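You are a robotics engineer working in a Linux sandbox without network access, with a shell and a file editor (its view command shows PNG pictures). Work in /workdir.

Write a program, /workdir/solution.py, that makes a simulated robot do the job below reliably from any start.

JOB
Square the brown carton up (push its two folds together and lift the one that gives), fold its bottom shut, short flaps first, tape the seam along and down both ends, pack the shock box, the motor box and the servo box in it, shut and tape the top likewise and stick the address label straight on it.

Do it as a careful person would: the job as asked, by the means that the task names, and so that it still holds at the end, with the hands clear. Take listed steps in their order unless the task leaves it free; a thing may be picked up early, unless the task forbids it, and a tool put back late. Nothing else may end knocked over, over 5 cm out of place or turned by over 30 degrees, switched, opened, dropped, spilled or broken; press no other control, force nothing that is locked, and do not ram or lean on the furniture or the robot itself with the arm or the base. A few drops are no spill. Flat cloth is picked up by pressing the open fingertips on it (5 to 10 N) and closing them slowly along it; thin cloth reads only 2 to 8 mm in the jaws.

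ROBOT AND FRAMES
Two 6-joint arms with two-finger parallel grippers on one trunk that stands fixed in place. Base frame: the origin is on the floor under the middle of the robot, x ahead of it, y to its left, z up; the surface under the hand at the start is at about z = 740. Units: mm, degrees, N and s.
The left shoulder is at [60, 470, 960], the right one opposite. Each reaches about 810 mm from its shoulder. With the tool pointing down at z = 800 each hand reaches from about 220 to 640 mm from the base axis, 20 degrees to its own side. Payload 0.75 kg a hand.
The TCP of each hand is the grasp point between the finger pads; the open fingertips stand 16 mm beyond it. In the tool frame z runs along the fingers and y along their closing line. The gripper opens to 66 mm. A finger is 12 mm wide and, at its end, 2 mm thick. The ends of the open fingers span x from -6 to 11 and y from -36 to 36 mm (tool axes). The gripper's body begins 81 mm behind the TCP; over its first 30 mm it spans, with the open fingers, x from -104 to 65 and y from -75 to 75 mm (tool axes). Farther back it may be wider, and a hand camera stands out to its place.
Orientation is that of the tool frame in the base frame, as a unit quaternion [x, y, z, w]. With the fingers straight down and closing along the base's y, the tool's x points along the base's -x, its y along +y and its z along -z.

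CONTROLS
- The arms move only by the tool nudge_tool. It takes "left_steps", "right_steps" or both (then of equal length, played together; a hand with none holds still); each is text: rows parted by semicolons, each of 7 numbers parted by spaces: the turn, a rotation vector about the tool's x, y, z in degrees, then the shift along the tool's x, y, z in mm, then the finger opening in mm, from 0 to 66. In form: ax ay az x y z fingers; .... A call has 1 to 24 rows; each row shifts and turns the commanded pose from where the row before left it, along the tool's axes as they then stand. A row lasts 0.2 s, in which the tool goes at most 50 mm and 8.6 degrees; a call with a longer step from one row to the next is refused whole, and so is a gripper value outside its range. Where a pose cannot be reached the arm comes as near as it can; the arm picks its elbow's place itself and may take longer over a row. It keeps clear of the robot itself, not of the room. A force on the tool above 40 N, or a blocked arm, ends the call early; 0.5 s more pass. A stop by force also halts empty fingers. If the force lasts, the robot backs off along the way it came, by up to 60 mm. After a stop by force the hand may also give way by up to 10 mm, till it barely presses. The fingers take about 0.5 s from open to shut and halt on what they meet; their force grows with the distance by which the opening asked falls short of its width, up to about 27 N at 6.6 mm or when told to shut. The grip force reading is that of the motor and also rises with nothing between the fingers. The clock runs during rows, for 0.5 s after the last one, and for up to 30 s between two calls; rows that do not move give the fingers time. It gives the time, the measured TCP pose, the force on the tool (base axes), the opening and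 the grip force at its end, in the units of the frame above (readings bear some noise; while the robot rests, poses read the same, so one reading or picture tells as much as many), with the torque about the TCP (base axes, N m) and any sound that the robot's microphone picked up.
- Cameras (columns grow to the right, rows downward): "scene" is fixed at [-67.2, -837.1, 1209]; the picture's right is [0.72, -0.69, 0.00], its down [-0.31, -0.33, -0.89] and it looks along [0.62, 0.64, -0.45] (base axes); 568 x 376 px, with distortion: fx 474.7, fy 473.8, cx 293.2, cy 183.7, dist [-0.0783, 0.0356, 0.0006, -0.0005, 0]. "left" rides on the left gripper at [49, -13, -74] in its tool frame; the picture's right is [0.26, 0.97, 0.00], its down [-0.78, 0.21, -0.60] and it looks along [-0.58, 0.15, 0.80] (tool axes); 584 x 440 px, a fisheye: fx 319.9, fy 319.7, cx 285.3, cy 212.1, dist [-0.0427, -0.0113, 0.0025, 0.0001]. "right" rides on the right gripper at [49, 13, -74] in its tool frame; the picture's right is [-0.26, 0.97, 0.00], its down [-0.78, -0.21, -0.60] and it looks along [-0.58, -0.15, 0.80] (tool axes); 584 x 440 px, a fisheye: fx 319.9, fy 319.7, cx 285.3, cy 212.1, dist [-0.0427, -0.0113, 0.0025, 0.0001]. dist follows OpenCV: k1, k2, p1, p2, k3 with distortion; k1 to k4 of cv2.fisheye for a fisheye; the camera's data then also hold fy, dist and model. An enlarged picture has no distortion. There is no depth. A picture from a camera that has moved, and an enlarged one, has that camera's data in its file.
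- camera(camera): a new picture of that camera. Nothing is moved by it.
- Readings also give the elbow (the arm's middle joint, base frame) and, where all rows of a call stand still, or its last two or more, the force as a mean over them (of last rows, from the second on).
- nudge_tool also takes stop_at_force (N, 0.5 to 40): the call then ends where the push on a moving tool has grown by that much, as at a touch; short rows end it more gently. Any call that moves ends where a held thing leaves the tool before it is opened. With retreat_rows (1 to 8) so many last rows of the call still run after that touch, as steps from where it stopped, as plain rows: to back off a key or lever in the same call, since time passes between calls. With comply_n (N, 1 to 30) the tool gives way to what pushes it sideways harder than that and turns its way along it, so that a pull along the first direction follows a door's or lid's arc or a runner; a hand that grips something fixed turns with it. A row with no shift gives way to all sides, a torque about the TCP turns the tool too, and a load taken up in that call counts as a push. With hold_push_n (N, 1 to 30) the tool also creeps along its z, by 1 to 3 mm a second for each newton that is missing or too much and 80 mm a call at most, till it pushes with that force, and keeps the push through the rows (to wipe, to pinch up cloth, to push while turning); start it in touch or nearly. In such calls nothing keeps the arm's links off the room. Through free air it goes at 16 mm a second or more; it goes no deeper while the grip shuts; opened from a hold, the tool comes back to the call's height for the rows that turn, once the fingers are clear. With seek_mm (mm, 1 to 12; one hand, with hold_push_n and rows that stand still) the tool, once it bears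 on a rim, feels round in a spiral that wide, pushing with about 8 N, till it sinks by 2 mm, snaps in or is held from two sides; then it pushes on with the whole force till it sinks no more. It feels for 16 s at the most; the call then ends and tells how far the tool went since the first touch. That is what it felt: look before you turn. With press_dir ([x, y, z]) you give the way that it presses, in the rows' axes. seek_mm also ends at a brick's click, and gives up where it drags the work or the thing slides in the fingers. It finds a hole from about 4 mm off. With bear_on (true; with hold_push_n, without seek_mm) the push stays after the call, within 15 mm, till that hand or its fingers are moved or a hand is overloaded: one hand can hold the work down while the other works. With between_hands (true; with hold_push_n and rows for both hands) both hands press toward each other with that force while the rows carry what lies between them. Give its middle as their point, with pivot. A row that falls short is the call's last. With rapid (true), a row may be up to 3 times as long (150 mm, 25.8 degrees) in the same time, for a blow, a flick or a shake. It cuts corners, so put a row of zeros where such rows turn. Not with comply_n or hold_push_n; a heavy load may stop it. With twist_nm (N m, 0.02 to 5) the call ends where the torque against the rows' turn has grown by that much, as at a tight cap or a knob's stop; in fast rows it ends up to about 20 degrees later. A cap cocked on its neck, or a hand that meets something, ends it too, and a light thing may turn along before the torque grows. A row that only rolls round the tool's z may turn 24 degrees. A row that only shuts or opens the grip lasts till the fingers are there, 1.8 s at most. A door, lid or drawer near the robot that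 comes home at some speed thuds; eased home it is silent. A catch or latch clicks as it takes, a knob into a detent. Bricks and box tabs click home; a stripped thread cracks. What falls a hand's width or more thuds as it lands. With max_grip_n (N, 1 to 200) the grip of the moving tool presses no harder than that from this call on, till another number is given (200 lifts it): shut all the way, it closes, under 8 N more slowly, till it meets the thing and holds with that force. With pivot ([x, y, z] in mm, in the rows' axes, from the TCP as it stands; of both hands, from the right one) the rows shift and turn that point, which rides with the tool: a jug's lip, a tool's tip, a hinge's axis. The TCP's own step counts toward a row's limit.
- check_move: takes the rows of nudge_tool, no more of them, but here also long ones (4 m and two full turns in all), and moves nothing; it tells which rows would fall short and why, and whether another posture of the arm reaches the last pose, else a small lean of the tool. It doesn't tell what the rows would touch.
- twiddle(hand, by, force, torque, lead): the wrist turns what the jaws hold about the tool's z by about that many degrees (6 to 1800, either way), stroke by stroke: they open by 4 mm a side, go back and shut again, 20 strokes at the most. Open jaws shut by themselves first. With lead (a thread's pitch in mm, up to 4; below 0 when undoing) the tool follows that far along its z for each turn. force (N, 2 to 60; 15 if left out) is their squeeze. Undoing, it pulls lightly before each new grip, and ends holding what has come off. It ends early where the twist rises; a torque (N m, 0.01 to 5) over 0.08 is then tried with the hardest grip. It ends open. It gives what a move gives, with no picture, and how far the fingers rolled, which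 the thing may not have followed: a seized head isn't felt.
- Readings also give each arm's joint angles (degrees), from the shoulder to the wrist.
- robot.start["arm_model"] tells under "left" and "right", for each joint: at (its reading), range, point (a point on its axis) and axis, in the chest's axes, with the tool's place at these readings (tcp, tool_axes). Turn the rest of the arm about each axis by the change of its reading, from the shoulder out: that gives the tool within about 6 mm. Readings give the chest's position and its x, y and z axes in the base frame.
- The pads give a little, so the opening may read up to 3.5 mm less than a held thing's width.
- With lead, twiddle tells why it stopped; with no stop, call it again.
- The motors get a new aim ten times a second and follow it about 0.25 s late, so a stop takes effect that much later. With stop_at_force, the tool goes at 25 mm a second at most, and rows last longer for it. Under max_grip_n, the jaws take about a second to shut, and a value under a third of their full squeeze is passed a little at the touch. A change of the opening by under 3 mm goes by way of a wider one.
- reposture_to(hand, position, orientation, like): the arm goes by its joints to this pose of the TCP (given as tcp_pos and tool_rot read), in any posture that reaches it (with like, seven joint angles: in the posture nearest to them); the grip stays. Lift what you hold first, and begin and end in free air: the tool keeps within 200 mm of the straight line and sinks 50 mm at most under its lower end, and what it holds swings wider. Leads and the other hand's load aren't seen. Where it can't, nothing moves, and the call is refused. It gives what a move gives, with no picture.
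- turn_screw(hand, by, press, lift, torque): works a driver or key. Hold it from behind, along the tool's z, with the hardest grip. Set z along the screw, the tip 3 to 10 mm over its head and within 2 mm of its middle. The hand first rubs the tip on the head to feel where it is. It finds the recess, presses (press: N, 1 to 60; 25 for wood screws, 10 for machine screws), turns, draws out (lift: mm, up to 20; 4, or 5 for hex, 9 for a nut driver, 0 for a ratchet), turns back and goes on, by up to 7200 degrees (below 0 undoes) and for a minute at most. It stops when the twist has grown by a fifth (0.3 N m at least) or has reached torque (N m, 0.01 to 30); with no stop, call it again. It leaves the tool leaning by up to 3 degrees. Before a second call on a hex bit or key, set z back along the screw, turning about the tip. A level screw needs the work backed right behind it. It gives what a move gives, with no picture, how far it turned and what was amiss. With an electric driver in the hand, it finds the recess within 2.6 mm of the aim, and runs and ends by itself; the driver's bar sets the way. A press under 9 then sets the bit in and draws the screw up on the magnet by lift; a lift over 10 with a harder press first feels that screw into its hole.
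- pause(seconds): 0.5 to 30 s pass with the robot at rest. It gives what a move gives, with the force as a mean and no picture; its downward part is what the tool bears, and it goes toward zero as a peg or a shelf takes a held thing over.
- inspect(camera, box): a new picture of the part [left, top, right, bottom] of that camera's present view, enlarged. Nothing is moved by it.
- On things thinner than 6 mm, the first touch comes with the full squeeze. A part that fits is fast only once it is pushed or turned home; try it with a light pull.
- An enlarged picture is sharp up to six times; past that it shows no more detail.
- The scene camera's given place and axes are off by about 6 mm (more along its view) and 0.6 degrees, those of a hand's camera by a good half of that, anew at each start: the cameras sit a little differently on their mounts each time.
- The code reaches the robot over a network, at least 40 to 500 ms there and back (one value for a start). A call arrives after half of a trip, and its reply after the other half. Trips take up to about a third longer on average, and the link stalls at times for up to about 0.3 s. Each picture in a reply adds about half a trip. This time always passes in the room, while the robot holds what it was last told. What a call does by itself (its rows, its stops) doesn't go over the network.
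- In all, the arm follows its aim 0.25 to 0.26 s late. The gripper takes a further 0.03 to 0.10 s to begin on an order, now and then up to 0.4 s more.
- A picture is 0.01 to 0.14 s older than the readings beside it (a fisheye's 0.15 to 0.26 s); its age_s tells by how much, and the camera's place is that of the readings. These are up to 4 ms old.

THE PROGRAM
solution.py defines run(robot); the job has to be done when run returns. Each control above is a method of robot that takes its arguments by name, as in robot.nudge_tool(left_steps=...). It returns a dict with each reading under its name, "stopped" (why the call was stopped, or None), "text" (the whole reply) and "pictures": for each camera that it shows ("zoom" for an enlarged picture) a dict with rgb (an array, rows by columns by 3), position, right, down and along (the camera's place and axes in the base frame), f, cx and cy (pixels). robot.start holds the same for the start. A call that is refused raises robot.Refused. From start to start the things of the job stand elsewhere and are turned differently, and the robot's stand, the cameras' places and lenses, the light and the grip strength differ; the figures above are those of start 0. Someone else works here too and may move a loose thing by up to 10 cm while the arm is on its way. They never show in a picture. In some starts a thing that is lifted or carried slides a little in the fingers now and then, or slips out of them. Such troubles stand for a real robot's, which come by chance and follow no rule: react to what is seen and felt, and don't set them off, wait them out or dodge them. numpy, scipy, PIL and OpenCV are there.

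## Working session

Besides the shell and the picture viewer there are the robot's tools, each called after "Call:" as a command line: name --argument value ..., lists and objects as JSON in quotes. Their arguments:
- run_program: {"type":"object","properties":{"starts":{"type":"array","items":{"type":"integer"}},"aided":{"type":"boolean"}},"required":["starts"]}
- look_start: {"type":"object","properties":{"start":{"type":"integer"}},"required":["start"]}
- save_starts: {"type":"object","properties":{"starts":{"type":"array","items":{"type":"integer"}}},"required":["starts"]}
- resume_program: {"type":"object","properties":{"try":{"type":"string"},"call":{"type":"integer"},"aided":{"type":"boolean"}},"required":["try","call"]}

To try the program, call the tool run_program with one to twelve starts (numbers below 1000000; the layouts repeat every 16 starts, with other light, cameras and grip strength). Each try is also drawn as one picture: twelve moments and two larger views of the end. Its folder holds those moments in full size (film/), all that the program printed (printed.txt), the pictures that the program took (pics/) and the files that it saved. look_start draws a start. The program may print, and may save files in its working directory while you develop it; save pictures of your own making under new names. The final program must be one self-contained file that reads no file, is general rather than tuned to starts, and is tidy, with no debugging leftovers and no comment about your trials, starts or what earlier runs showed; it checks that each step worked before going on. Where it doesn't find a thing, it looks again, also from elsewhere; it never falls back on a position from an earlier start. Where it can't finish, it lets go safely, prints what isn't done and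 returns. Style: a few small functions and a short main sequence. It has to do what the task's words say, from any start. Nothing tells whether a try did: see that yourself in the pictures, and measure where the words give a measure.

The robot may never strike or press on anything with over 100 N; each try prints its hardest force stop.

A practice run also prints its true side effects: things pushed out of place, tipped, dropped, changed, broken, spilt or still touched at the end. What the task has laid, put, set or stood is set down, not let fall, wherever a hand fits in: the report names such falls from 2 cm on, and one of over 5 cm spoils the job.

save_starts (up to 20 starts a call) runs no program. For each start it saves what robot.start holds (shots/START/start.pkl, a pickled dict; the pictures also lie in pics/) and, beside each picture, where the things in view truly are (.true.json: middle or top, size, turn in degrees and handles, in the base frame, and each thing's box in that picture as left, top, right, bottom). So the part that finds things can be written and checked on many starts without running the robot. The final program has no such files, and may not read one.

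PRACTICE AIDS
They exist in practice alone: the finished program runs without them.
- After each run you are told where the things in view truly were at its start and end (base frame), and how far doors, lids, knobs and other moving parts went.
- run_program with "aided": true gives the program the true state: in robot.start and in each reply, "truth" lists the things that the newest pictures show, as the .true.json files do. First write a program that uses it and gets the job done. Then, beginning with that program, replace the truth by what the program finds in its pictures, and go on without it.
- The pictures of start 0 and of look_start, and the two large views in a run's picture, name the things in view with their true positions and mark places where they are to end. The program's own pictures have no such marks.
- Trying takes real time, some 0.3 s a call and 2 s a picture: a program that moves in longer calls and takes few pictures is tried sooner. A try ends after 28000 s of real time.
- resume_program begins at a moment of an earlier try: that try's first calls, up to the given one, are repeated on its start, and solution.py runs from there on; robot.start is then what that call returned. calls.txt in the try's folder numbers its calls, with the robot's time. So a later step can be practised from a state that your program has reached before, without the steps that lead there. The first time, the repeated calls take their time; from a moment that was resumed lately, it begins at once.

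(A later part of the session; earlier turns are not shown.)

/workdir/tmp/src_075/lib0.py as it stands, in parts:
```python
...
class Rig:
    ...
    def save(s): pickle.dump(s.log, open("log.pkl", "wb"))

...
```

```bash
cd /workdir && python3 - <<'E'
import glob
from PIL import Image, ImageDraw
ds=sorted(glob.glob('runs/075_start*'))
ims=[]
for d in ds:
    f=sorted(glob.glob(d+'/film/*.png'))[-1]
    im=Image.open(f).convert('RGB'); print(d,f,im.size)
    ImageDraw.Draw(im).text((4,4),d[-4:],fill='yellow')
    ims.append(im)
w,h=ims[0].size
for k in range(2):
    M=Image.new('RGB',(w*2,h*3))
    for i,im in enumerate(ims[6*k:6*k+6]): M.paste(im,((i%2)*w,(i//2)*h))
    M.save(f'tmp/end075_{k}.png')
E
ls runs/075_start8003/pics | grep png | tr '\n' ' '
```

```text
runs/075_start8001 runs/075_start8001/film/11_1296s.png (640, 400)
runs/075_start8002 runs/075_start8002/film/11_1213s.png (640, 400)
runs/075_start8003 runs/075_start8003/film/11_1174s.png (640, 400)
runs/075_start8005 runs/075_start8005/film/11_1167s.png (640, 400)
runs/075_start8006 runs/075_start8006/film/11_1470s.png (640, 400)
runs/075_start8007 runs/075_start8007/film/11_1260s.png (640, 400)
runs/075_start8008 runs/075_start8008/film/11_1165s.png (640, 400)
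runs/075_start8010 runs/075_start8010/film/11_1263s.png (640, 400)
runs/075_start8012 runs/075_start8012/film/11_1167s.png (640, 400)
runs/075_start8013 runs/075_start8013/film/11_1178s.png (640, 400)
runs/075_start8014 runs/075_start8014/film/11_1234s.png (640, 400)
runs/075_start8015 runs/075_start8015/film/11_1161s.png (640, 400)
000_left.png 000_right.png 000_scene.png 007_left.png 008_right.png 012_left.png 013_right.png 017_left.png 018_right.png 024_left.png 025_right.png 030_left.png 031_right.png 035_left.png 036_right.png 042_left.png 043_right.png 050_right.png 061_right.png 071_right.png 108_left.png 109_right.png 112_left.png 113_right.png 133_left.png 134_right.png 145_left.png 146_right.png 155_left.png 165_right.png 169_right.png 181_right.png 184_left.png 223_left.png 224_right.png 237_left.png 238_right.png 250_left.png 251_right.png 263_left.png 264_right.png 282_left.png 283_right.png 286_left.png 287_right.png 293_right.png 305_right.png 309_left.png 321_left.png 322_right.png 328_right.png 340_right.png 344_left.png 345_right.png 352_right.png 363_right.png 367_left.png 368_right.png 386_left.png 387_right.png 396_left.png 397_right.png 406_left.png 415_right.png 418_right.png 430_right.png 433_left.png 469_left.png 470_right.png 475_left.png 483_right.png 504_left.png 505_right.png 
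```

```bash
cd /workdir && sed -n 520,1000p solution.py
```

```text
def block(x, y, z):
    return np.array([(a, b, c) for a in x for b in y for c in z], float)


def drum(x, y, radius, z):
    return np.array([(x + radius * cos(a), y + radius * sin(a), c) for a in range(0, 360, 24) for c in z])


# The height of the carton's upper creases after none, one and two quarter turns.
STANCES = UPSIDE_DOWN, ON_ITS_SIDE, UPRIGHT = 171, 156, 101
# The tape gun, from the middle of its handle: x toward its head, z up as it lies on the table.
ROLLER = np.array([234.5, -32.5, 0])
HANDLE = block((-64, 64), (-9, 9), (-14, 14))
GUN_SIDE = {"red": [HANDLE, drum(123, 26.7, 36.2, (25.5,))]}
GUN_FRONT = {"red": [HANDLE], "amber": [drum(123, 26.7, 50.5, (-24, 24)), block((150, 235), (-10,), (-24, 24)),
                                        drum(*ROLLER[:2], 12, (-24, 24))]}


def tape_gun(pose, parts=GUN_SIDE):
    return {colour: [pose.at(solid) for solid in solids] for colour, solids in parts.items()}


def flat_carton(numbers):
    sheets = [block((-126, 126), (-178, 28), (12.3,)), block((-122.5, 122.5), (28, 176), (10,)),
              block((-50, 50), (-181, 181), (10,)), block((-126, 126), (-28, 178), (3.5,))]
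    return {"card": [placed(*numbers).at(sheet) for sheet in sheets]}


def standing_carton(numbers, height):
    """Numbers: x, y, yaw, skew, and how far the left, near, right and far upper flaps are folded in."""
    place, skew = placed(*numbers[:3]), np.eye(3) + np.outer(Y, X) * sin(numbers[3])
    solids = [block((-108, 108), (-89, 89) if height == ON_ITS_SIDE else (-78, 78), (0, height))]
    for k, angle in enumerate(numbers[4:]):
        out, half, z = (76, 103, 3.5) if k % 2 else (106, 72, 0)
        flap = Pose(R=turn(Z, 90 * k)) @ Pose((out, 0, height + z), turn(Y, -angle))
        solids.append(flap.at(block((0,), (-half, half), (0, 74))))
    return {"taped card": [place.at(solid @ skew) for solid in solids]}


def hanging_label(hand, numbers):
    """Numbers: how far the label's held end lies ahead of and beside hand, its yaw, and its free thirds' droop."""
    x, y, yaw, *droops = numbers
    joint, solids = hand @ placed(x, y, yaw, 0), []
    for droop in (0, *droops):
        solids.append((joint @ Pose(R=turn(Y, droop))).at(block((0, 38), (-38, 38), (0,))))
        joint = joint @ Pose(turn(Y, droop) @ X * 38)
    return {"white": solids}


def find_seam(view, carton):
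    """How far to the side the dark line between the long flaps lies, and how much darker than the card it is."""
    lines = block(range(-16, 17), range(-8, 9), (0,))
    points = np.array([[(x, y + slope * (x + 60) / 190, 6) for x in range(-95, 91, 6)] for y, slope, _ in lines])
    a, b, c = (view.sample(view.light, carton.at(points + Y * step)) for step in (-3, 0, 3))
    return best(zip(lines[:, 0], np.clip(1 - b / (np.minimum(a, c) + 0.001), -0.15, 0.15).mean(1)))


def find_flat(views, near=None):
    return fit(views, flat_carton, search(views, "card", TABLE + 10, 250, 360, near), (30, 30, 15))


def find_gun(views, near=None):
    x, y, yaw = search(views, "red", TABLE + 38, 120, 24, near)
    return best(fit(views, lambda n: tape_gun(placed(*n, TABLE + 29)), (x, y, yaw + more), (20, 20, 15))
                for more in (0, 180))


def find_label(views, near=None, height=75):
    sheet = block((-57, 57), (-38, 38), (height,))
    guess = search(views, "white", TABLE + height, 114, 76, near)
    return fit(views, lambda n: {"white": [placed(*n).at(sheet)]}, guess, (15, 15, 10), 12)


def find_box(name, views, near=None):
    colour, length, width, height = BOXES[name]
    solid = block((1 - length / 2, length / 2 - 1), (1 - width / 2, width / 2 - 1), (4, height + 2))
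    x, y, yaw = search(views, colour, TABLE + height * 0.8, length, width, near)
    return best(fit(views, lambda n: {colour: [placed(*n).at(solid)]}, (x, y, yaw + more), (20, 20, 40))
                for more in (0, 60, -60))


FINDERS = {"flat carton": find_flat, "tape gun": find_gun, "address label": find_label,
           **{name: functools.partial(find_box, name) for name in BOXES}}


# ---------------------------------------------------------------- the bench

GUN_WEIGHT = 4
NEAR, FAR = 1, -1    # the carton's long sides, and their places among its flaps
TRUNK = 178, 0, 840    # just off the upper front edge of the robot's trunk
# The room that things take, as the opposite corners of blocks.
BULK = {"tape gun": [((-65, -12, -50), (65, 12, 45)), ((72, -24, -50), (174, 78, 57)),
                     ((160, -45, -50), (250, 15, 54))],
        "address label": [((-57, -40, -50), (0, 40, 76)), ((-34, -60, -50), (86, 60, 76))],
        "open carton": [((-160, -75, -150), (160, 75, 55)), ((-108, -143, -150), (108, 90, 60))],
        **{name: [((-a / 2, -b / 2, -50), (a / 2, b / 2, c + 6))] for name, (_, a, b, c) in BOXES.items()}}
# For the first look round, by the left and the right hand: a place on the table, how to point, and from how far.
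SURVEY = [(((400, 130), (-45, 0, 0), 430), ((500, -500), (0, 0, 0), 400)),
          (((540, 80), (-15, 40, -90), 380), ((440, -270), (20, 0, 0), 430)),
          (((400, 130), (-20, 20, 0), 330), ((520, -250), (0, 40, -90), 330)),
          (((540, 90), (-10, 35, 90), 350), ((440, -270), (50, 20, -170), 430)),
          (((440, -200), (-60, 25, 0), 430), ((520, -80), (50, 25, 0), 430)),
          (((440, -200), (-64, 50, 90), 430), ((440, -270), (90, 20, 0), 430)),
          (((420, -150), (-76, 55, 180), 430), ((440, -270), (95, 45, 90), 430))]


def gripper(gap):
    """Points on the hand's rail, camera, motor, wrist and finger roots."""
    return np.vstack([block((-35, 17), range(-75, 76, 25), (-112, -88)), block((62,), (-24, 24), (-106, -82)),
                      block((-107,), (-22, 22), (-148, -108)), block((-30, 30), (-30, 30), (-240, -170)),
                      block((-30, 30), np.linspace(-1, 1, 5) * (24 + gap / 2), (-66,))])


def sight(arm, target, R, distance, lean=1.0):
    """The pose from which the hand's camera has target between the fingertips or, with less lean, ahead of them."""
    camera = np.array([46, 13 * arm.signs[0], -90])
    return Pose(target + R @ (distance * unit(camera * (lean, lean, 1)) - camera), R, 66)


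class Bench(Rig):
    """Keeps track of where things are. The carton's frame has x along the seam, to the left, and y toward the robot."""

    def __init__(self, robot):
        super().__init__(robot)
        self.places, self.views, self.tried, self.seam_aside = {}, [], 0, 0
        self.free = self.arms    # the arms that need not hold the flaps shut
        self.gun_home = self.gun_grip = self.brink = self.work = self.carton = self.flaps = None

    def clearance(self, points, but=None):
        least = 1000
        for name in BULK.keys() & self.places.keys() - {but}:
            inside = self.places[name].inverse().at(points)
            least = min(least, *(np.maximum(low - inside, inside - high).max(1).min() for low, high in BULK[name]))
        return least

    def merit(self, arm, path):
        points = np.vstack([pose.at(gripper(pose.gap or 0)) for pose in path])
        off_trunk, off_table = (points - TRUNK)[:, ::2].max(1).min(), points[:, 2].min() - TABLE
        return min(arm.ease(path), self.clearance(points), off_trunk, off_table, 14)

    def choose(self, arm, paths, enough=14):
        """The first of paths that is clear enough of the joints' ends and of the things around, or else the best."""
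        rated = []
        for path in paths:
            rated.append((path, self.merit(arm, path)))
            if rated[-1][1] >= enough:
                break
        return best(rated)[0]

    def see(self, *arms):
        self.wait(0.5)
        self.views = [View(self.robot.camera(camera=arm.name)["pictures"][arm.name], arm) for arm in arms]
        return self.views

    def look_from(self, paths):
        """Pictures from these poses, or from as near to them as the arms get."""
        with contextlib.suppress(OutOfReach):
            self.travel(paths)
        return self.see(*paths)

    def look_round(self):
        views, shift = [], Y * (0, 30, -30, 15)[self.tried]
        for pair in SURVEY:
            views += self.look_from({arm: [sight(arm, (*place, TABLE), pointing(*way), distance) + shift]
                                     for arm, (place, way, distance) in zip(self.arms, pair)})
        return views

    def survey(self):
        """Calibrate the arms, find the things, and pick a place for the carton where each hand reaches one end."""
        views = self.look_round()
        require(calibrate(self.arms, views, find_flat(views[1::2])[0]) < 1.5, "the hands' views do not agree")
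        for name, finder in FINDERS.items():
            numbers, quality = finder(views)
            require(quality > 0.15, f"the {name} is not in sight")
            self.places[name] = placed(*numbers)
        label, gun = self.places["address label"].p, self.places["tape gun"].p
        y = min(label[1] - 200, *(self.places[name].p[1] - 280 for name in BOXES), -225)
        y = max(y, min(gun[1] + 268, -211), -278)
        self.brink = min(self.places[name].p[0] for name in BOXES) - 45    # the table may end not much nearer
        self.work = placed(np.clip(label[0] - 145, 360, 375), y, 116 + max(y + 250, 0) / 8)

    def find(self, name, arm, roll=0):
        """Look at a thing afresh, from above, and from elsewhere if need be."""
        last, fits = self.places[name], []
        anywhere = last.p if name == "address label" else None    # other things are as white as the label
        for swing, more, near in ((0, 0, last.p), (25, 90, last.p), (-25, 90, anywhere)):
            target = last.at((60, 10, 30) if name == "tape gun" else (0, 0, 30))
            aim, distance = heading(target - arm.shoulder) + swing, more + (300 if name in BOXES else 380)
            look = self.choose(arm, ([sight(arm, target, pointing(aim + skew, tilt, roll), distance, 0.7)]
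                                     for tilt in range(roll // 9, 70, 10) for skew in (0, 20, -20)))
            fits.append(FINDERS[name](self.look_from({arm: look}), near))
            numbers, quality = best(fits)
            if quality > (0.35 if swing else 0.55):
                self.places[name] = placed(*numbers)
                return self.places[name]
        raise Failed(f"the {name} is not in sight")

    def end(self, arm, carton=None):
        """The middle of the upper crease at the arm's end of the carton, with x pointing inward."""
        return (carton or self.carton) @ Pose(R=turn(Z, 180 * (arm is self.left))) @ Pose(-104 * X)

    def locate(self, *arms, enough=0.5):
        """Look at the standing carton from its ends, and measure its place, its skew and its flaps."""
        arms, height = arms or self.arms, round(self.carton.p[2] - TABLE)
        guess = np.array([*self.carton.p[:2], self.carton.yaw, 0, *self.flaps])
        spread = (30, 30, 15, 4 if len(arms) > 1 else 1, 15, 15, 15, 15)
        model = functools.partial(standing_carton, height=height)

        def looks(arm, distance):
            return ([sight(arm, self.carton.p, self.end(arm).R @ pointing(skew, tilt, 180), distance, 0.8)]
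                    for tilt in (66, 74, 58) for skew in (0, -15, 15, -30, -45))

        for distance, shifts, least in ((420, (0,), enough), (520, (0, 70, -70), 0.8 * enough)):
            views = self.look_from({arm: self.choose(arm, looks(arm, distance)) for arm in arms})
            numbers, quality = best(fit(views, model, guess + np.r_[x, y, np.zeros(6)], spread, 60)
                                    for x in shifts for y in shifts)
            if quality > least:
                self.carton, self.flaps = placed(*numbers[:3], TABLE + height), numbers[4:]
                return
        raise Failed("the carton does not stand as it should")

    def amber(self, spots):
        """The colour's strength at these spots, given from the carton's left end: 0.4 on card, twice that on tape."""
        view = self.views[0]
        return np.median(view.sample(view.strength, self.end(self.left).at(spots)[None]))

    def shows_tape(self, view, x, z):
        """Whether the carton's middle line, so far from the end in view and so high, differs from the card by it."""
        end, heights = self.end(view.arm), (z - 2, z, z + 2)
        middle, sides = (np.median(view.sample(view.rgb, end.at(block((x,), y, heights))[None])[0], 0)
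                         for y in ((-8, -4, 0, 4, 8), (-55, -45, 45, 55)))
        return abs(np.log((middle + 4) / (sides + 4))).max() > 0.09

    def park(self, arm):
        side = arm.signs[0]
        self.travel({arm: [Pose((340, -60 - 440 * side, 1020), pointing(10 * side - 15, 20), 66)]})

    def let_go(self, arm):
        """Lower what the hand holds till it rests, open the fingers and draw back."""
        with contextlib.suppress(Failed):
            if arm.goal.gap == 0 and arm.pose.gap > 1.5:
                self.set_down(arm, TABLE + 12)
        with contextlib.suppress(Failed):
            self.grip(arm, min(max(arm.pose.gap, 0) + 12, 66), max_grip_n=200)
            outs = [arm.goal + (Z * 20 - arm.goal.R[:, 2] * back) for back in (45, 15, -10)]
            ways = [[out, out + Z * rise + unit(arm.shoulder - out.p) * pull]
                    for rise in (120, 70, 20) for pull in (0, 35) for out in outs]
            way, _ = best((way, self.merit(arm, way[1:]) + min(arm.ease(way), 0) * 5 + way[1].p[2] / 10)
                          for way in ways)
            self.move({arm: way}, 15)
        self.agree(arm)

    def attempt(self, name, step, *details):
        """Do a step; when it fails, get the hands clear, look again and begin it anew. Tells whether it got done."""
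        for self.tried in range(4):
            try:
                if self.tried and self.carton:
                    self.locate(*self.free)
                step(self, *details)
                return True
            except (Failed, self.robot.Refused) as why:
                print(f"Could not {name} at attempt {self.tried + 1}: {why}")
                for arm in self.free:
                    self.let_go(arm)
        return False


# ---------------------------------------------------------------- squaring the carton up

def pressing(bench, arm, sheet, spots):
    """A pose in which the fingertips, as wide apart as can be, press on one of these spots of the flat carton."""
    poses = ([Pose(spot, pointing(heading(spot - arm.shoulder) + skew, tilt), gap)]
             for gap in (66, 24) for spot in sheet.at(spots) for tilt in (0, 20, 32, 41, 47) for skew in (0, 20, -20))
    return bench.choose(arm, poses, 5)[0]


def slide_into_reach(bench):
    """Drag the flat carton to where the right hand gets at its near edge and the left hand at its left fold."""
    arm = bench.right
    rim = np.vstack([block(range(-126, 127, 42), (-181, 181), (0,)), block((-126, 126), (-135, 135), (0,))])

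    def room(*places):
        points = np.vstack([place.at(rim) for place in places])
        return min(bench.clearance(points), 270 - abs(points[:, 0] - 430).max(), 20)

    def swung(place, aside):
        """Dragged at one side, it turns about a point toward the other."""
        pivot, angle = Pose(-0.85 * aside * Y), goal.yaw - place.yaw
        return [place @ pivot @ Pose(R=turn(Z, angle * part)) @ pivot.inverse() for part in (0, 0.5, 1)]

    def worth(shift, aside):
        return min(room(*swung(sheet + shift, aside)), 5) - np.linalg.norm(shift) / 10

    goal = max((placed(455, y, -3) for y in range(-180, -340, -10)), key=room)
    for _ in range(7):
        sheet = bench.find("flat carton", arm)
        arrived = abs(sheet.p - goal.p).max() < 15
        if abs(sheet.yaw - goal.yaw) > (8 if arrived else 25):
            shifts = block(range(-90, 91, 30), range(-90, 91, 30), (0,))
            (shift, aside), _ = best(((shift, aside), worth(shift, aside)) for shift in shifts for aside in (-130, 130))
            aside, way = (-10, [sheet, sheet + shift]) if shift.any() else (aside, swung(sheet, aside))
        elif not arrived:
            corners = placed(sheet.p[0], goal.p[1], goal.yaw), placed(goal.p[0], sheet.p[1], goal.yaw)
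            aside, way = -10, [sheet, max(sheet.toward(goal, 0.5), *corners, key=room), goal]
        else:
            return sheet
        hand = sheet.inverse() @ pressing(bench, arm, sheet, [(0, aside, 10)])
        path = [place @ hand for place in way]
        bench.travel({arm: [path[0] + Z * 70] + path})
        bench.move({arm: path[0]}, 12)
        for here, there in zip(path, path[1:]):
            bench.move({arm: [here] * 3 + [there] * 2}, 8, 3, {arm: 3.5 * unit(there.p - here.p) - 7 * Z})
        bench.move({arm: [arm.goal, arm.goal + Z * 70]}, 20)
        bench.places["flat carton"] = way[-1]
    raise Failed("the flat carton does not slide")


def pinch_upper_flap(bench):
    """Hook the upper of the near flaps up with a fingertip, then pinch it by its crease. Returns the left fold."""
    left, right = bench.arms
    sheet = slide_into_reach(bench)
    hold = pressing(bench, left, sheet, [(-20, 70, 9), (-70, 80, 9), (-70, 110, 9), (-75, 130, 9), (-75, 150, 9)])

    def at_edge(x, z):
        R = pointing(0, 52, -90)
        return sheet @ Pose((x, -68, z), R) @ Pose(35 * Y * np.sign(R[2, 1]), gap=66)

    def on_flap(out, angle, tilt, gap):
        return sheet @ Pose((-51 - out * cos(angle), -68, 10.5 + out * sin(angle)), pointing(0, tilt, -90), gap)

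    raised = sheet @ Pose((-60, 110, 260), turn(X, -108) @ pointing(0, 80, -90))
    bench.travel({left: [hold + Z * 90, hold],
                  right: [at_edge(-142, 100), at_edge(-142, 0), on_flap(70, 58, 36, 0), raised]})
    bench.move({left: hold, right: at_edge(-142, 14)}, 14)
    bench.move({left: [hold] * 5, right: at_edge(-142, 7)}, 3, push={left: -18 * Z})
    bench.set_down(right, at_edge(0, -9).p[2], 3)
    height = (right.pose.p - at_edge(0, 0).p)[2] + (3, 6, 2, 12)[bench.tried]
    bench.move({right: [at_edge(-142, height), at_edge(-120, height)]}, 4)
    bench.grip(right, 0)
    bench.check_hold(right, 1, 7.5, "flap")
    bench.move({right: [on_flap(*spot, 0) for spot in ((68, 18, 52), (67, 30, 48), (66, 45, 42), (66, 62, 33))]}, 6)
    bench.wait(3)
    bench.check_hold(right, 1, 4.5, "flap")
    bench.grip(right, 24)
    bench.move({right: [on_flap(55, 55, 40, 24), on_flap(35, 42, 48, 24), on_flap(15, 45, 50, 20)]}, 6)
    bench.grip(right, 0)
    bench.check_hold(right, 1, 4.5, "flap")
    bench.move({left: [hold, hold + Z * 70, hold + (-80, 200, 200)]}, 25)
    return sheet @ Pose(182 * Y, turn(Z, 2))


def square_up(bench):
    """Stand the flat carton on one fold and push the other toward it till the tube opens, then stand it on end."""
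    arm = bench.right
    bench.park(bench.left)
    fold = pinch_upper_flap(bench)

    def holding(foot, raised, opened, slant):
        across, normal = turn(X, opened - raised) @ -Y, turn(X, opened - raised) @ Z
        ahead = X * cos(slant) - normal * sin(slant)
        return fold @ Pose(foot + turn(X, -raised) @ Y * -152 + across * 98 - X * 51 - ahead * 15, axes(ahead, across))

    foot = np.array([0, -150, 3])
    bench.move({arm: [holding(foot * k / 8 + Z * min(24, 14 * k), 2 + 13.5 * k, 2, max(10, 40 - 6 * k))
                      for k in range(1, 9)]}, 25, 6)
    bench.move({arm: [holding(foot, 110 + 0.35 * a, a, max(10, a - 124))
                      for a in (2, 20, 45, 75, 105, 130, 144)]}, 10, 4)
    bench.wait(7)
    bench.move({arm: [holding(foot, 152, 120, 15), holding(foot, 142, 90, 15),
                      holding(foot + Z * 60, 130, 90, 15)]}, 20)
    bench.check_hold(arm, 1, 4.5, "carton")
    stand_on_end(bench)


def stand_on_end(bench):
    """Turn the tube, which hangs aslant from the right hand, upright and set it down."""
    arm, stand = bench.right, placed(*bench.work.p[:2], 105)
    hand = Pose((7, -80, 71), axes(-Z * cos(10) + Y * sin(10), -X))

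    def tipped(a):
        shift = 1.9 * a - 66, 0.2 * a - 18, 125 * cos(a) + 75 * sin(a) + 55 + a * 0.15
        return Pose(stand.p + shift, turn(Z, 105 - a / 6) @ turn(X, -a)) @ hand

    bench.move({arm: [tipped(a) for a in (90, 70, 50, 30, 15, 0)]}, 20)
    bench.move({arm: [stand @ Pose((0, near, 125 + up)) @ hand for near, up in ((62, 38), (35, 24), (0, 6))]}, 8)
    bench.set_down(arm, TABLE + 185)
    bench.check_hold(arm, 1, 4.5, "carton")
    bench.grip(arm, 40)
    bench.move({arm: Pose(arm.goal.p + stand.R @ (0, -26, 70), stand.R @ axes(-Z * cos(6) - Y * sin(6), -X))}, 12)
    bench.carton, bench.flaps = stand + Z * UPSIDE_DOWN, np.array([0, 0, 0, -15.0])
    bench.locate()


# ---------------------------------------------------------------- flaps

def fork(side, angle, gap, tilt, along):
    """From an end of the carton: the fingers on both faces of a long flap that is folded in by angle."""
    return Pose((0, 75 * side, 3.5), turn(X, angle * side)) @ Pose((along, 0, 52), pointing(0, tilt, 180), gap)


def on_short(angle, out):
    """From an end of the carton: a point on the outer face of the short flap."""
    return turn(Y, angle) @ (-4, 0, out)


def fold_short_flaps(bench):
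    """Fold both short flaps in, and crease each well past shut so that it stays down."""
    left, right = bench.arms
    bench.locate()
    if np.linalg.norm(bench.end(left).p[:2] - bench.end(left, bench.work).p[:2]) > 55:
        fetch_carton(bench)
    carton, ends = bench.carton, {arm: bench.end(arm) for arm in bench.arms}

    def poke(arm, angle, out, tilt):
        spot = ends[arm].at(on_short(angle, out)) - carton.R @ Y * 12
        return Pose(spot, carton.R @ turn(X, -10) @ pointing(0, tilt, 90), 0)

    def backing(out, z):
        return Pose(ends[left].at((-3 - out, 12, z)), left.goal.R)

    start = -72 if carton.p[2] == TABLE + UPRIGHT else -36
    arc = (start + 20, 150), (start, 100), (start, 62), (start / 2, 60), (0, 60), (30, 58), (60, 55), (92, 52)
    paths = {left: bench.choose(left, ([ends[left] @ Pose(on_short(*spot), pointing(skew, tilt, 180), 0)
                                        for spot in arc] for tilt in (50, 58, 66) for skew in (-12, -22))),
             right: [poke(right, *spot, 52 - max(0, spot[0] - 80)) for spot in arc]}
    bench.travel(paths)
    bench.move({arm: path[1:3] for arm, path in paths.items()}, 20)
    bench.move({arm: path[3:5] for arm, path in paths.items()}, 10)
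    bench.move({arm: path[5:] for arm, path in paths.items()}, 8, push={left: -7 * Z, right: -5 * Z})
    bench.move({right: [poke(right, 110, 50, 30), poke(right, 130, 48, 15), poke(right, 152, 45, 0)]}, 8,
               push={right: carton.R @ (-5, 0, -5)})
    bench.wait(8)
    bench.move({right: [poke(right, 110, 50, 10), poke(right, 70, 60, 10)]}, 15)
    bench.move({left: [left.goal + Z * 50, backing(30, 40), backing(20, -35), backing(0, -35)]}, 15)
    bench.move({right: [right.goal + Z * 45, poke(left, 30, 70, 40)]})
    arc = (60, 56, 38), (92, 52, 34), (110, 50, 30), (130, 48, 30), (146, 45, 25)
    bench.move({right: [poke(left, *spot) for spot in arc]}, 8, push={right: carton.R @ (5, 0, -5)})
    bench.wait(8)
    bench.move({right: [poke(left, 110, 50, 30), poke(left, 70, 60, 35), poke(left, 45, 140, 35)],
                left: backing(60, 10)}, 15)
    bench.flaps[::2] = 90
    bench.locate()
    for view, arm in zip(bench.views, (right, left)):
        upright = bench.end(arm).at(block((0,), range(-45, 46, 5), range(40, 66, 5)))
        require(view.sample(view.mask("card"), upright[None]).mean() < 0.85, "a short flap has sprung back")


def pinch_long_flap(bench, side, yaw, angle, tilts=(70, 62, 78), along=30):
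    """Pinch a long flap and bring the carton to its place by it. Returns the ways to roll it in and to let go."""
    arm, start = bench.right, bench.flaps[side]
    placed_anew = placed(*bench.work.p[:2], yaw, bench.carton.p[2])
    here, there = bench.end(arm), bench.end(arm, placed_anew)

    def way(tilt):
        gap = 66 if start < 20 else 40
        path = [here @ fork(side, start, gap * part, tilt, along) for part in (1, 0.75, 0.5, 0.3, 0.15, 0, 0)]
        path += [here @ fork(side, start * part, 0, tilt, along) for part in (0.7, 0.35, 0)]
        path += [there @ fork(side, angle * part, 0, tilt, along) for part in (0, 0.25, 0.5, 0.75, 1, 0.8)]
        path += [there @ fork(side, angle * 0.75, 18, tilt, along) @ Pose(-back * Z, gap=18) for back in (0, 68)]
        return [path[0] + (Z * up - path[0].R[:, 2] * 62) for up in (50, 0)] + path

    path = bench.choose(arm, map(way, tilts))
    bench.travel({arm: path})
    bench.move({arm: path[1:9]}, 18)
    bench.check_hold(arm, 1, 6, "flap")
    bench.move({arm: path[9:13]}, 8, 4)
    bench.carton, bench.flaps[side] = placed_anew, 0
    return path[13:17], path[17:]


def pinch_from_above(bench, yaw, angle):
    return pinch_long_flap(bench, NEAR, yaw, angle, (20, 28, 12), 160)


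def fetch_carton(bench):
    """Bring the open carton back to its place."""
    bench.move({bench.right: pinch_from_above(bench, 110, 0)[1]}, 12)
    bench.locate()
```

```bash
cd /workdir && sed -n 1000,1463p solution.py
```

```text
def bend_long_flap(bench, side, yaw):
    """Roll a long flap nearly shut and let its crease set. Returns the way to let go."""
    roll, release = pinch_long_flap(bench, side, yaw, 76)
    bench.move({bench.right: roll}, 8, 5, {bench.right: -4 * Z})
    bench.wait(6)
    bench.check_hold(bench.right, 1, 8, "flap")
    bench.flaps[side] = 76
    return release


def straddle_seam(bench, aside=0):
    """Lay the left hand's fingers lightly on both long flaps. Returns the pose that presses them shut."""
    arm = bench.left
    spots = (-40, aside, 100), (32, aside, 75), (43, aside, 48), (46, 0, 27), (51, 0, 11)
    path = bench.choose(arm, ([bench.end(arm) @ Pose(spot, pointing(0, tilt), 62) for spot in spots]
                              for tilt in (48, 54, 60, 65)))
    bench.travel({arm: path})
    bench.move({arm: path[1]})
    bench.move({arm: path[2:4]}, 6, push={arm: bench.carton.R @ (-1, 0, -4)})
    return path[4]


def hold_seam(bench, pose):
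    bench.move({bench.left: pose}, 6, push={bench.left: bench.carton.R @ (-3, 0, -16)})
    bench.flaps[:] = 90
    bench.locate(bench.right)
    require(min(bench.flaps) > 45, "a long flap has sprung back")
    bench.free = [bench.right]


def fold_long_flaps(bench):
    """Fold the long flaps, and leave the left hand holding them down."""
    left, right = bench.arms
    if bench.flaps[NEAR] < 30:
        bench.move({right: bend_long_flap(bench, NEAR, 100)}, 12, 5)
        bench.flaps[NEAR] = 42
        bench.locate()
    if bench.flaps[FAR] < 38:
        release = bend_long_flap(bench, FAR, bench.work.yaw)
        bench.locate(left)
        shut = straddle_seam(bench, -16)
        bench.move({right: release}, 10, 5)
    else:
        shut = straddle_seam(bench)
    hold_seam(bench, shut)


def spread_short_flaps(bench):
    """Bend the short flaps outward, each hand pulling against the other, to make room for packing."""
    def hook(angle, out, gap, tilt, roll):
        return Pose(turn(Y, angle) @ Z * out, pointing(0, tilt, roll)) @ Pose(-np.sign(roll) * gap / 2 * Y, gap=gap)

    arc = ((10, 150, 66), (22, 65, 66), (0, 58, 66), (-25, 55, 50), (-50, 54, 30), (-80, 53, 30),
           (-40, 54, 30), (-20, 110, 30))
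    paths = {arm: bench.choose(arm, ([bench.end(arm) @ hook(*spot, tilt, roll) for spot in arc]
                                     for tilt in (45, 38, 55) for roll in (90, -90))) for arm in bench.arms}
    bench.travel(paths)
    bench.move({arm: path[1:6] for arm, path in paths.items()}, 9)
    bench.wait(7)
    bench.move({arm: path[6:] for arm, path in paths.items()}, 12)
    bench.flaps[::2] = -44
    bench.locate()
    require(max(bench.flaps[::2]) < -20, "a short flap has sprung back")


def spread_long_flaps(bench):
    """Bend the far flap outward with the left fingertips while the right hand holds the carton by the near one."""
    left, right = bench.arms
    roll, _ = pinch_from_above(bench, bench.work.yaw, -22)
    arc = ((20, 130), (30, 60), (4, 56), (0, 56), (-15, 56), (-30, 56), (-60, 55), (-85, 53), (-102, 52),
           (-45, 56), (-20, 130))
    spots = [(45, 75, 3.5) + turn(X, angle) @ Z * out for angle, out in arc]
    path = bench.choose(left, ([bench.end(left) @ Pose(spot, pointing(0, tilt, spin), 0) for spot in spots]
                               for tilt in (48, 40, 58, 66) for spin in (180, 0)))
    toward = bench.carton.R @ Y
    down = {left: -2 * toward - 6 * Z, right: toward - 5 * Z}
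    bench.travel({left: path})
    bench.move({left: path[1:3], right: right.goal}, 8, push={right: -4 * Z})
    bench.move({left: path[3:6], right: roll[1]}, 5, 3, {left: -5 * toward, right: 4 * toward - 4 * Z}, build=1.5)
    bench.move({left: path[6:9], right: roll[3]}, 7, 3, down, build=1)
    bench.wait(7)
    bench.move({left: path[9], right: roll[1]}, 12)
    bench.grip(right, 18)
    bench.move({left: path[10], right: right.goal @ Pose(-68 * Z)}, 12)
    bench.flaps[1::2] = -9, -28
    bench.locate()
    require(bench.flaps[FAR] < -38, "the far flap has sprung back")


# ---------------------------------------------------------------- taping

def gun_grip(droop, along=0, aside=0):
    """The hand on the gun's handle, in the gun's frame. The gun may droop between the pads, and slide."""
    return Pose((42 + along, 0, aside - 15.7), turn(Y, -droop)) @ Pose((3, 0, -1.3), pointing(0, 0, 180), 0)


def rolling(bench, *spots):
    """Hand poses that put the roller so far along the seam and so high above it, with the gun leaning so much."""
    seam = bench.carton @ Pose((0, bench.seam_aside, 8 if bench.carton.p[2] > TABLE + ON_ITS_SIDE else 4.5))
    hand = Pose(-ROLLER) @ bench.gun_grip
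    return [seam @ Pose((along, 0, up), turn(Y, lean) @ axes(Y, -Z)) @ hand for along, up, lean in spots]


def roll_gun(bench, speed, ahead, down, *spots, aside=0):
    """Move the roller through spots, pushing ahead and down while the left hand pushes back. Returns what is heard."""
    left, right = bench.arms
    R, bench.sounds = bench.carton.R, ""
    path = [pose + R @ Y * (aside - 0.4 * abs(ahead)) for pose in rolling(bench, *spots)]    # pushing makes it veer
    brace = (3.2, 2.4, -24) if ahead < 0 else (-0.55 * ahead, 0, -20)    # held by a corner, the carton tends to swivel
    push = {right: R @ (ahead, 0, GUN_WEIGHT - down), left: R @ brace}
    bench.move({right: path, left: left.goal}, speed, 4, push, build=0.5)
    return bench.sounds


def raising_gun(bench, place, droop):
    """The hand's way as it raises the gun's handle, from flat on the table to droop, and then lifts the gun."""
    head, grip = place.at((240, 0, 0)), place @ Pose(29 * Z) @ gun_grip(0)
    spots = [head + turn(place.R @ Y, angle) @ (grip.p - head) for angle in np.linspace(0, droop, 5)]
    spots.append(grip.p + Z * 250)
    return bench.choose(bench.right, ([Pose(grip.p + turn(Z, skew) @ (spot - grip.p), turn(Z, skew) @ grip.R)
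                                       for spot in spots] for skew in (0, 7, -7)))


def take_gun(bench):
    """Pick the gun up, hang it before the carton's right end and measure how it sits in the hand."""
    left, right = bench.arms
    place = bench.find("tape gun", right, 180)
    bench.gun_home = bench.gun_home or place + Y * np.clip(bench.work.p[1] - 270 - place.p[1], -20, 0)
    path = raising_gun(bench, place, 36)
    bench.travel({right: [path[0].opened(55) + Z * 150] + path})
    bench.move({right: path[0]}, 15)
    bench.grip(right, 0, max_grip_n=12)
    bench.check_hold(right, 12, 26, "tape gun")
    bench.move({right: path[:5]}, 10)
    bench.grip(right, 0, max_grip_n=200)
    bench.move({right: path[5]}, 14, push={right: GUN_WEIGHT * Z})
    numbers = (40, 0, 0)
    bench.gun_grip = gun_grip(*numbers)
    for arm, parts in ((right, GUN_SIDE), (left, GUN_FRONT)):
        path = rolling(bench, (-155, 50, -10), (-140, -56, -10), (0, 12, -15), (128, 0, 65), (110, -45, 65))
        bench.travel({right: path}, 25, 6, {right: GUN_WEIGHT * Z})
        numbers, quality = fit(bench.see(arm), lambda n: tape_gun(right.pose @ gun_grip(*n).inverse(), parts),
                               numbers, (15, 8, 5), 100)
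        bench.gun_grip = gun_grip(*numbers)
        require(quality > 0.1 and numbers[1] > -20 and numbers[2] < 8, "the tape gun has slipped in the fingers")
    bench.check_hold(right, 12, 26, "tape gun")
    right.point = bench.gun_grip.inverse().at(ROLLER)
    aside, contrast = find_seam(bench.views[0], bench.carton)
    if contrast > 0.095:    # else tape hides it already
        bench.seam_aside = aside


def tape_right_end(bench):
    """Roll the tape up the right end. It rips off the roll aloud as long as it takes."""
    roll_gun(bench, 15, 0, 0, (-150, 45, -10))
    for force, aside in ((8.5, 0), (10.5, 4), (10.5, -4)):
        roll_gun(bench, 12, 0, 0, (-145, 0, -10), (-145, -54, -10), (-124, -54, -10), aside=aside - 3)
        roll_gun(bench, 4, force, -1, *[(-120, -54, -10)] * 17, (-120, -34, -10), aside=aside)
        if "rip" in roll_gun(bench, 4, force, -1, (-120, 2, -10), aside=aside).split("snap")[-1]:
            return
        roll_gun(bench, 12, 0, 0, (-150, 2, -10), (-215, 30, -10))
    raise Failed("the tape does not take on the right end")


def tape_lid(bench):
    """Roll the tape along the seam; half way, the left hand moves off it to the side."""
    left, right = bench.arms
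    roll_gun(bench, 2, 4, -1, (-120, 16, -10), (-120, 27, -10))
    roll_gun(bench, 3, 0, 0, (-96, 27, -14))
    roll_gun(bench, 4, 0.5, 7.5, *[(-99, 10, -16)] * 10, (-78, 10, -16), aside=2)
    require((right.goal.p - right.pose.p) @ bench.carton.R @ X < 8, "the roller has slipped off the edge")
    require("rip" in roll_gun(bench, 6, 1, 7.5, (0, 10, -15)), "the tape does not take on the seam")
    holds = ([bench.end(left) @ Pose((inward, 56, up), pointing(-22, tilt)) @ Pose(33 * Y, gap=66) for up in (31, 9)]
             for inward in (54, 46, 38, 34, 30) for tilt in (50, 56, 62, 64))
    aside = bench.choose(left, holds, 5)
    bench.free = bench.arms
    bench.move({left: [left.goal + Z * 22, aside[0]]}, 10)
    bench.move({left: aside[1]}, 8, push={left: -16 * Z})
    roll_gun(bench, 6, 2, 7, (25, 10, -5), *[(50 + 12.5 * k, 10, 5 + 10 * k) for k in range(5)], aside=2)


def tape_left_end(bench):
    """Roll the tape down the left end, and tip the blade in to cut it."""
    arm = bench.right
    steep = next((lean for lean in (65, 61, 57) if arm.stretch(rolling(bench, (134, 10, lean))[0]) < 592), 53)
    roll_gun(bench, 4, 0, 3, (129, 10, steep - 5))
    for up in (-6, -13, -20):
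        roll_gun(bench, 4, 0, 0, (132, up + 7, steep), (132, up, steep))
        sounds = roll_gun(bench, 3, -8, 0, *[(118, up, steep)] * 6, (117, -34, steep))
        lag = (arm.pose.at(arm.point) - arm.goal.at(arm.point)) @ bench.carton.R
        if lag[2] < 14:    # else the roller sits on the edge
            break
    wall = np.clip(124 + lag[0], 106, 117)
    sounds += roll_gun(bench, 3, -8, 0, (wall, -34, steep), (wall, -48, steep))
    require("rip" in sounds, "the tape does not take on the left end")
    for up, lean in ((-44, 43), (-34, 40), (-24, 36), (-36, 26)):
        if "rip" in sounds.split("snap")[-1]:
            sounds += roll_gun(bench, 5, -6, 0, (wall + 2, up, lean))


def withdraw_gun(bench):
    """Take the roller off the carton and back to its right end, by a way that passes the left hand."""
    arm = bench.right
    along, _, up = bench.carton.inverse().at(arm.goal.at(arm.point))
    way = [(150, up + 9, 24), (150, 45, 12), (0, 60, 0)] if along > 60 else [(along - 25, up + 9, -10)]
    roll_gun(bench, 6, 0, 0, way[0])
    roll_gun(bench, 20, 0, 0, *way[1:], (-180, 80, -10))


def put_gun_back(bench):
    arm = bench.right
    arm.point = np.zeros(3)
    for rise in (0, 60, 60):
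        if arm.goal.gap == 0 and arm.pose.gap > 12:
            with contextlib.suppress(Failed):
                path = raising_gun(bench, bench.gun_home + Z * max(bench.gun_grip.p[2] + 12, 0), 45)[::-1]
                bench.move({arm: arm.goal + Z * rise}, 10, push={arm: GUN_WEIGHT * Z})
                bench.travel({arm: path}, 25, 6, {arm: GUN_WEIGHT * Z})
                bench.move({arm: path[1:]}, 10)
                bench.grip(arm, 55)
                bench.places["tape gun"] = bench.gun_home
                bench.move({arm: arm.goal + Z * 200})


def tape_seam(bench):
    """Tape the seam while the left hand holds it shut, lay the gun back however that went, and look at the tape."""
    left = bench.left
    if left in bench.free:
        hold_seam(bench, straddle_seam(bench))
    with contextlib.ExitStack() as afterwards:
        afterwards.callback(put_gun_back, bench)
        take_gun(bench)
        afterwards.callback(withdraw_gun, bench)
        tape_right_end(bench)
        tape_lid(bench)
        tape_left_end(bench)
    bench.move({left: [left.goal] * 2 + [left.goal + (-5, 12, 30), left.goal + (-30, 70, 100)]}, 15)
    bench.locate()
    spots = [(bench.views[0], x, 6) for x in range(20, 200, 40)]
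    spots += [(view, -4, z) for view in bench.views for z in (-10, -20, -31)]
    require(all(bench.shows_tape(*spot) for spot in spots), "the tape has a gap")


# ---------------------------------------------------------------- turning over, packing, labelling

def roll_quarter(bench, near, low, high):
    """Lift the carton between the fingertips, as on an axle, so that its weight swings it round by a quarter turn.

    The axle lies so much nearer than the carton's middle, at the height low before the turn and high after it."""
    start, top = bench.carton @ Pose((0, near, TABLE - bench.carton.p[2])), np.hypot(low, high) + 14
    spots = [(start, out, z) for out, z in [(50, 210), (30, low + 30), (22, low)] + [(7, low)] * 5]
    spots += [(bench.work, out, z) for out, z in [(7, top)] * 6 + [(7, high), (22, high + 3), (35, high + 70)]]
    holds = (47, 0), (58, 180), (38, 0), (52, 180), (58, 0), (65, 180)    # tilts and rolls at which the pads touch
    hands = [turn(X, lean) @ pointing(0, *hold) for lean in (0, 20, -20, 40, -40) for hold in holds]
    paths = {arm: bench.choose(arm, ([bench.end(arm, place) @ Pose((-out, 0, z), R, 0) for place, out, z in spots]
                                     for R in hands), 10) for arm in bench.arms}
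    bench.travel(paths)
    bench.move({arm: path[1:3] for arm, path in paths.items()}, 15)
    bench.move({arm: path[3] for arm, path in paths.items()}, 5)
    squeeze = {arm: bench.end(arm).R @ X * 8 for arm in paths}
    bench.move({arm: path[4:-2] for arm, path in paths.items()}, 5, push=squeeze)
    bench.move({arm: [arm.goal] * 3 + path[-2:] for arm, path in paths.items()}, 12)
    bench.carton = bench.work + Z * (bench.carton.p[2] - TABLE)


def count_quarters(bench, expected):
    """Locate the carton, and tell how many quarter turns it has made from where the tape shows on its end."""
    for _ in range(3):
        bench.carton = placed(*bench.carton.p[:2], bench.carton.yaw, TABLE + STANCES[expected])
        bench.flaps[:] = 90 * (expected < 2)
        bench.locate(enough=0.3)
        patch = block((-5,), (-10, 0, 10), range(45, 71, 5))
        middle = Z * (83 - STANCES[expected])
        shown = np.argmax([bench.amber(Pose(middle, turn(X, -90 * k)).at(patch)) for k in range(3)])
        if shown == expected:
            return shown
        expected = shown
    raise Failed("it does not show which way up the carton is")


def turn_over(bench):
    quarters = count_quarters(bench, STANCES.index(round(bench.carton.p[2] - TABLE))) if bench.tried else 0
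    for k, grip in enumerate([(42, 110, 119), (3, 77, 91)][quarters:], quarters + 1):
        roll_quarter(bench, *grip)
        require(count_quarters(bench, k) == k, "the carton has not turned with the hands")


def at_box(bench, arm, name, place, tilts=(4, 10, 16)):
    """The way down to a box, with the fingers across it."""
    place = place @ Pose(R=turn(Z, 180 * (place.R[:, 0] @ (place.p - arm.shoulder) < 0)))
    spot, gap = (8 * (arm is bench.right), 0, 15), BOXES[name][2] + 18
    return bench.choose(arm, ([place @ Pose(spot, pointing(0, tilt)) @ Pose(-up * Z, gap=gap) for up in (90, 0)]
                              for tilt in tilts))


def take_box(bench, arm, name, path):
    require(arm.ease(path[:2]) > -3, f"the {name} is out of reach")
    bench.travel({arm: path})
    bench.move({arm: path[1]}, 14)
    bench.grip(arm, 0)
    bench.check_hold(arm, 18, 50, name)
    bench.move({arm: arm.goal @ Pose(-60 * Z)}, 15)
    bench.check_hold(arm, 18, 50, name)


def draw_clear(bench, arm, name):
    """Move a box that has just been lifted out from under the carton's flaps, if it lies so near."""
    _, length, width, _ = BOXES[name]
    rim = bench.places[name].at(block(np.linspace(-length, length, 5) / 2, (-width / 2, width / 2), (100,)))

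    def worth(shift):
        room = min(bench.clearance(rim + shift, name), bench.merit(arm, [arm.goal + shift]) + 8, 8)
        return room - np.linalg.norm(shift) / 10

    shift = max(block(range(-60, 61, 20), range(-60, 61, 20), (0,)), key=worth)
    if shift.any():
        bench.move({arm: arm.goal + shift}, 10)


def bring_box_nearer(bench, name):
    """The left hand sets a box down on a free spot that the right hand reaches."""
    left, right = bench.arms
    _, length, width, _ = BOXES[name]
    bench.park(right)
    place = bench.find(name, left)
    room = block(np.linspace(-length / 2, length / 2, 5), (-width / 2 - 20, 0, width / 2 + 20), (0,))

    def merit(spot):
        return min(bench.clearance(spot.at(room), name), bench.merit(right, at_box(bench, right, name, spot)),
                   bench.merit(left, at_box(bench, left, name, spot, (12, 20, 28))) + 3, spot.p[0] / 6 - 39)

    spots = [placed(x, y, yaw) for y in range(-50, 90, 20) for x in range(270, 480, 20) for yaw in (-60, -90, -30)
             if x > bench.brink and np.hypot(x - right.shoulder[0], y - right.shoulder[1]) < 635]
    spots = [spot for spot in spots if bench.clearance(spot.at(room), name) > 0]
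    require(spots, f"there is no room to hand the {name} over")
    spot = max(spots, key=merit)
    path = bench.choose(left, (at_box(bench, left, name, place, [tilt]) + at_box(bench, left, name, spot, [tilt])
                               for tilt in (12, 20, 28)))
    take_box(bench, left, name, path)
    bench.move({left: [path[3] @ Pose(-up * Z) for up in (60, 0)]}, 16)
    bench.grip(left, width + 18)
    bench.places[name] = spot
    bench.move({left: path[2]})


def shows_inside(bench, name, along):
    """Whether a look into the carton shows that box."""
    arm = bench.right
    bench.travel({arm: [bench.carton @ Pose((along / 2, 45, 150), pointing(-90, -12), 66)]})
    view, = bench.see(arm)
    floor = bench.carton.at(block(range(-90, 91, 10), range(-60, 61, 10), (-70,)))
    return view.sample(view.mask(BOXES[name][0]), floor[None]).sum() > 4


def pack(bench, name, along, lean):
    """Put a box in the carton, so far along it, with the hand leaning away from the nearer end."""
    arm, width = bench.right, BOXES[name][2]
    if bench.tried and shows_inside(bench, name, along):
        return
    bench.places["open carton"] = bench.carton
    if bench.merit(arm, at_box(bench, arm, name, bench.places[name])) < 5:
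        bring_box_nearer(bench, name)
    bench.locate()
    bench.park(bench.left)
    take_box(bench, arm, name, at_box(bench, arm, name, bench.find(name, arm)))
    draw_clear(bench, arm, name)
    spots = (0, 215, 0), (0.8 * along, 130, lean), (along, 70, lean), (along, 17 + width / 2 * sin(abs(lean)), lean)
    way = [bench.carton @ Pose((x, -8, z - UPRIGHT), turn(Y, slant) @ pointing(-90, 4)) for x, z, slant in spots]
    bench.move({arm: [arm.goal @ Pose(-80 * Z), (arm.goal @ Pose(-145 * Z)).toward(way[0], 0.2), way[0]]}, 25)
    bench.move({arm: way}, 12, 4)
    bench.check_hold(arm, 18, 50, name)
    bench.grip(arm, width + 9)
    bench.move({arm: way[::-1]}, 20)
    require(shows_inside(bench, name, along), f"the {name} is not in the carton")
    del bench.places[name], bench.places["open carton"]


def lay_label(bench, top):
    """The left hand peels the label off by its overhang and lays it along the carton, without letting go."""
    left, right = bench.arms
    bench.park(right)
    feeder = bench.find("address label", left)
    peel = ((-100, 100, 40), (-85, 0, 40), (-47, 0, 40), (-47, 0, 20), (-47, 0, 0), (-47, 0, 0),
            (-44, 30, 0), (-35, 70, 0), (-35, 150, 0))
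    lay = (-28, 120, 0), (-28, 55, 0), (-36, 40, 3), (-43, 20, 7), (-46, 5, 10)
    hands = [pointing(skew, 77, roll) for skew in (0, -20, 20, -32) for roll in (90, -90)]
    path = bench.choose(left, ([feeder @ Pose((x, 0, 75 + z), R, gap) for x, z, gap in peel]
                               + [top @ Pose((x, 0, z), turn(Y, dip) @ R, 0) for x, z, dip in lay] for R in hands))
    bench.travel({left: path})
    bench.move({left: path[1]})
    bench.move({left: path[2:9]}, 8)
    bench.travel({left: path[9:]}, 20)
    views = bench.look_from({right: [sight(right, top.p, top.R @ pointing(180, 50, 180), 340, 0.8)]})
    numbers, quality = fit(views, lambda n: hanging_label(top @ Pose((-28, 0, 117)), n),
                           (-10, 0, 0, 20, 30), (6, 6, 8, 20, 20), 20)
    askew = numbers[2] if quality > 0.5 and abs(numbers[2]) > 4 else 0
    bench.move({left: [Pose(pose.p, turn(Z, -askew) @ pose.R) for pose in path[10:]]}, 6)


def label_askew(bench, top):
    """By how many degrees the label lies askew on the carton, or None if it does not show there."""
    numbers, quality = find_label(bench.views, top.p, top.p[2] - TABLE)
    shown = quality > 0.3 and np.linalg.norm(numbers[:2] - top.p[:2]) < 45
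    return abs(wrap(numbers[2] - top.yaw, 180)) if shown else None


def stick_label(bench):
    """Lay the label on, and press it down with the right hand from its free end to the held one."""
    left, right = bench.arms
    top = bench.end(left) @ Pose((100, 18, 7))

    def dab(x, up):
        return top @ Pose((x, 0, up), pointing(180, 35), 30)

    def press(*places):
        for x in places:
            bench.move({right: [right.goal + Z * 15, dab(x, 15)]}, 12)
            bench.move({right: dab(x, 0)}, 5, push={right: -6 * Z})

    if not bench.tried or label_askew(bench, top) is None:
        lay_label(bench, top)
    bench.travel({right: [dab(90, 70), dab(-48, 0)]})
    press(45, 10)
    if left.goal.gap == 0:
        bench.grip(left, 8)
        bench.move({left: left.goal + top.R @ (-40, 0, 3)}, 5)
        bench.move({left: left.goal + top.R @ (-60, 0, 80)})
    press(-20, -48)
    bench.move({right: [right.goal + Z * 20, dab(40, 120)]}, 15)
    bench.locate()
    askew = label_askew(bench, top)
    require(askew is not None, "the label is not on the carton")
    if askew > 8:
        print("Not done: the label is not straight")


# ---------------------------------------------------------------- the job

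STEPS = [("find the things", Bench.survey),
         ("square the carton up", square_up),
         ("fold the bottom's short flaps", fold_short_flaps),
         ("fold the bottom's long flaps", fold_long_flaps),
         ("tape the bottom", tape_seam),
         ("turn the carton over", turn_over),
         ("spread the top's short flaps", spread_short_flaps),
         ("spread the top's long flaps", spread_long_flaps),
         ("pack the shock box", pack, "shock box", -60, 12),
         ("pack the motor box", pack, "motor box", -6, 0),
         ("pack the servo box", pack, "servo box", 59, -12),
         ("fold the top's short flaps", fold_short_flaps),
         ("fold the top's long flaps", fold_long_flaps),
         ("tape the top", tape_seam),
         ("stick the label on", stick_label)]


def run(robot):
    bench = Bench(robot)
    for k, step in enumerate(STEPS):
        if not bench.attempt(*step):
            bench.let_go(bench.left)
            print("Not done:", "; ".join(name for name, *_ in STEPS[k:]))
            return
    print("The carton is packed, taped and labelled.")
```

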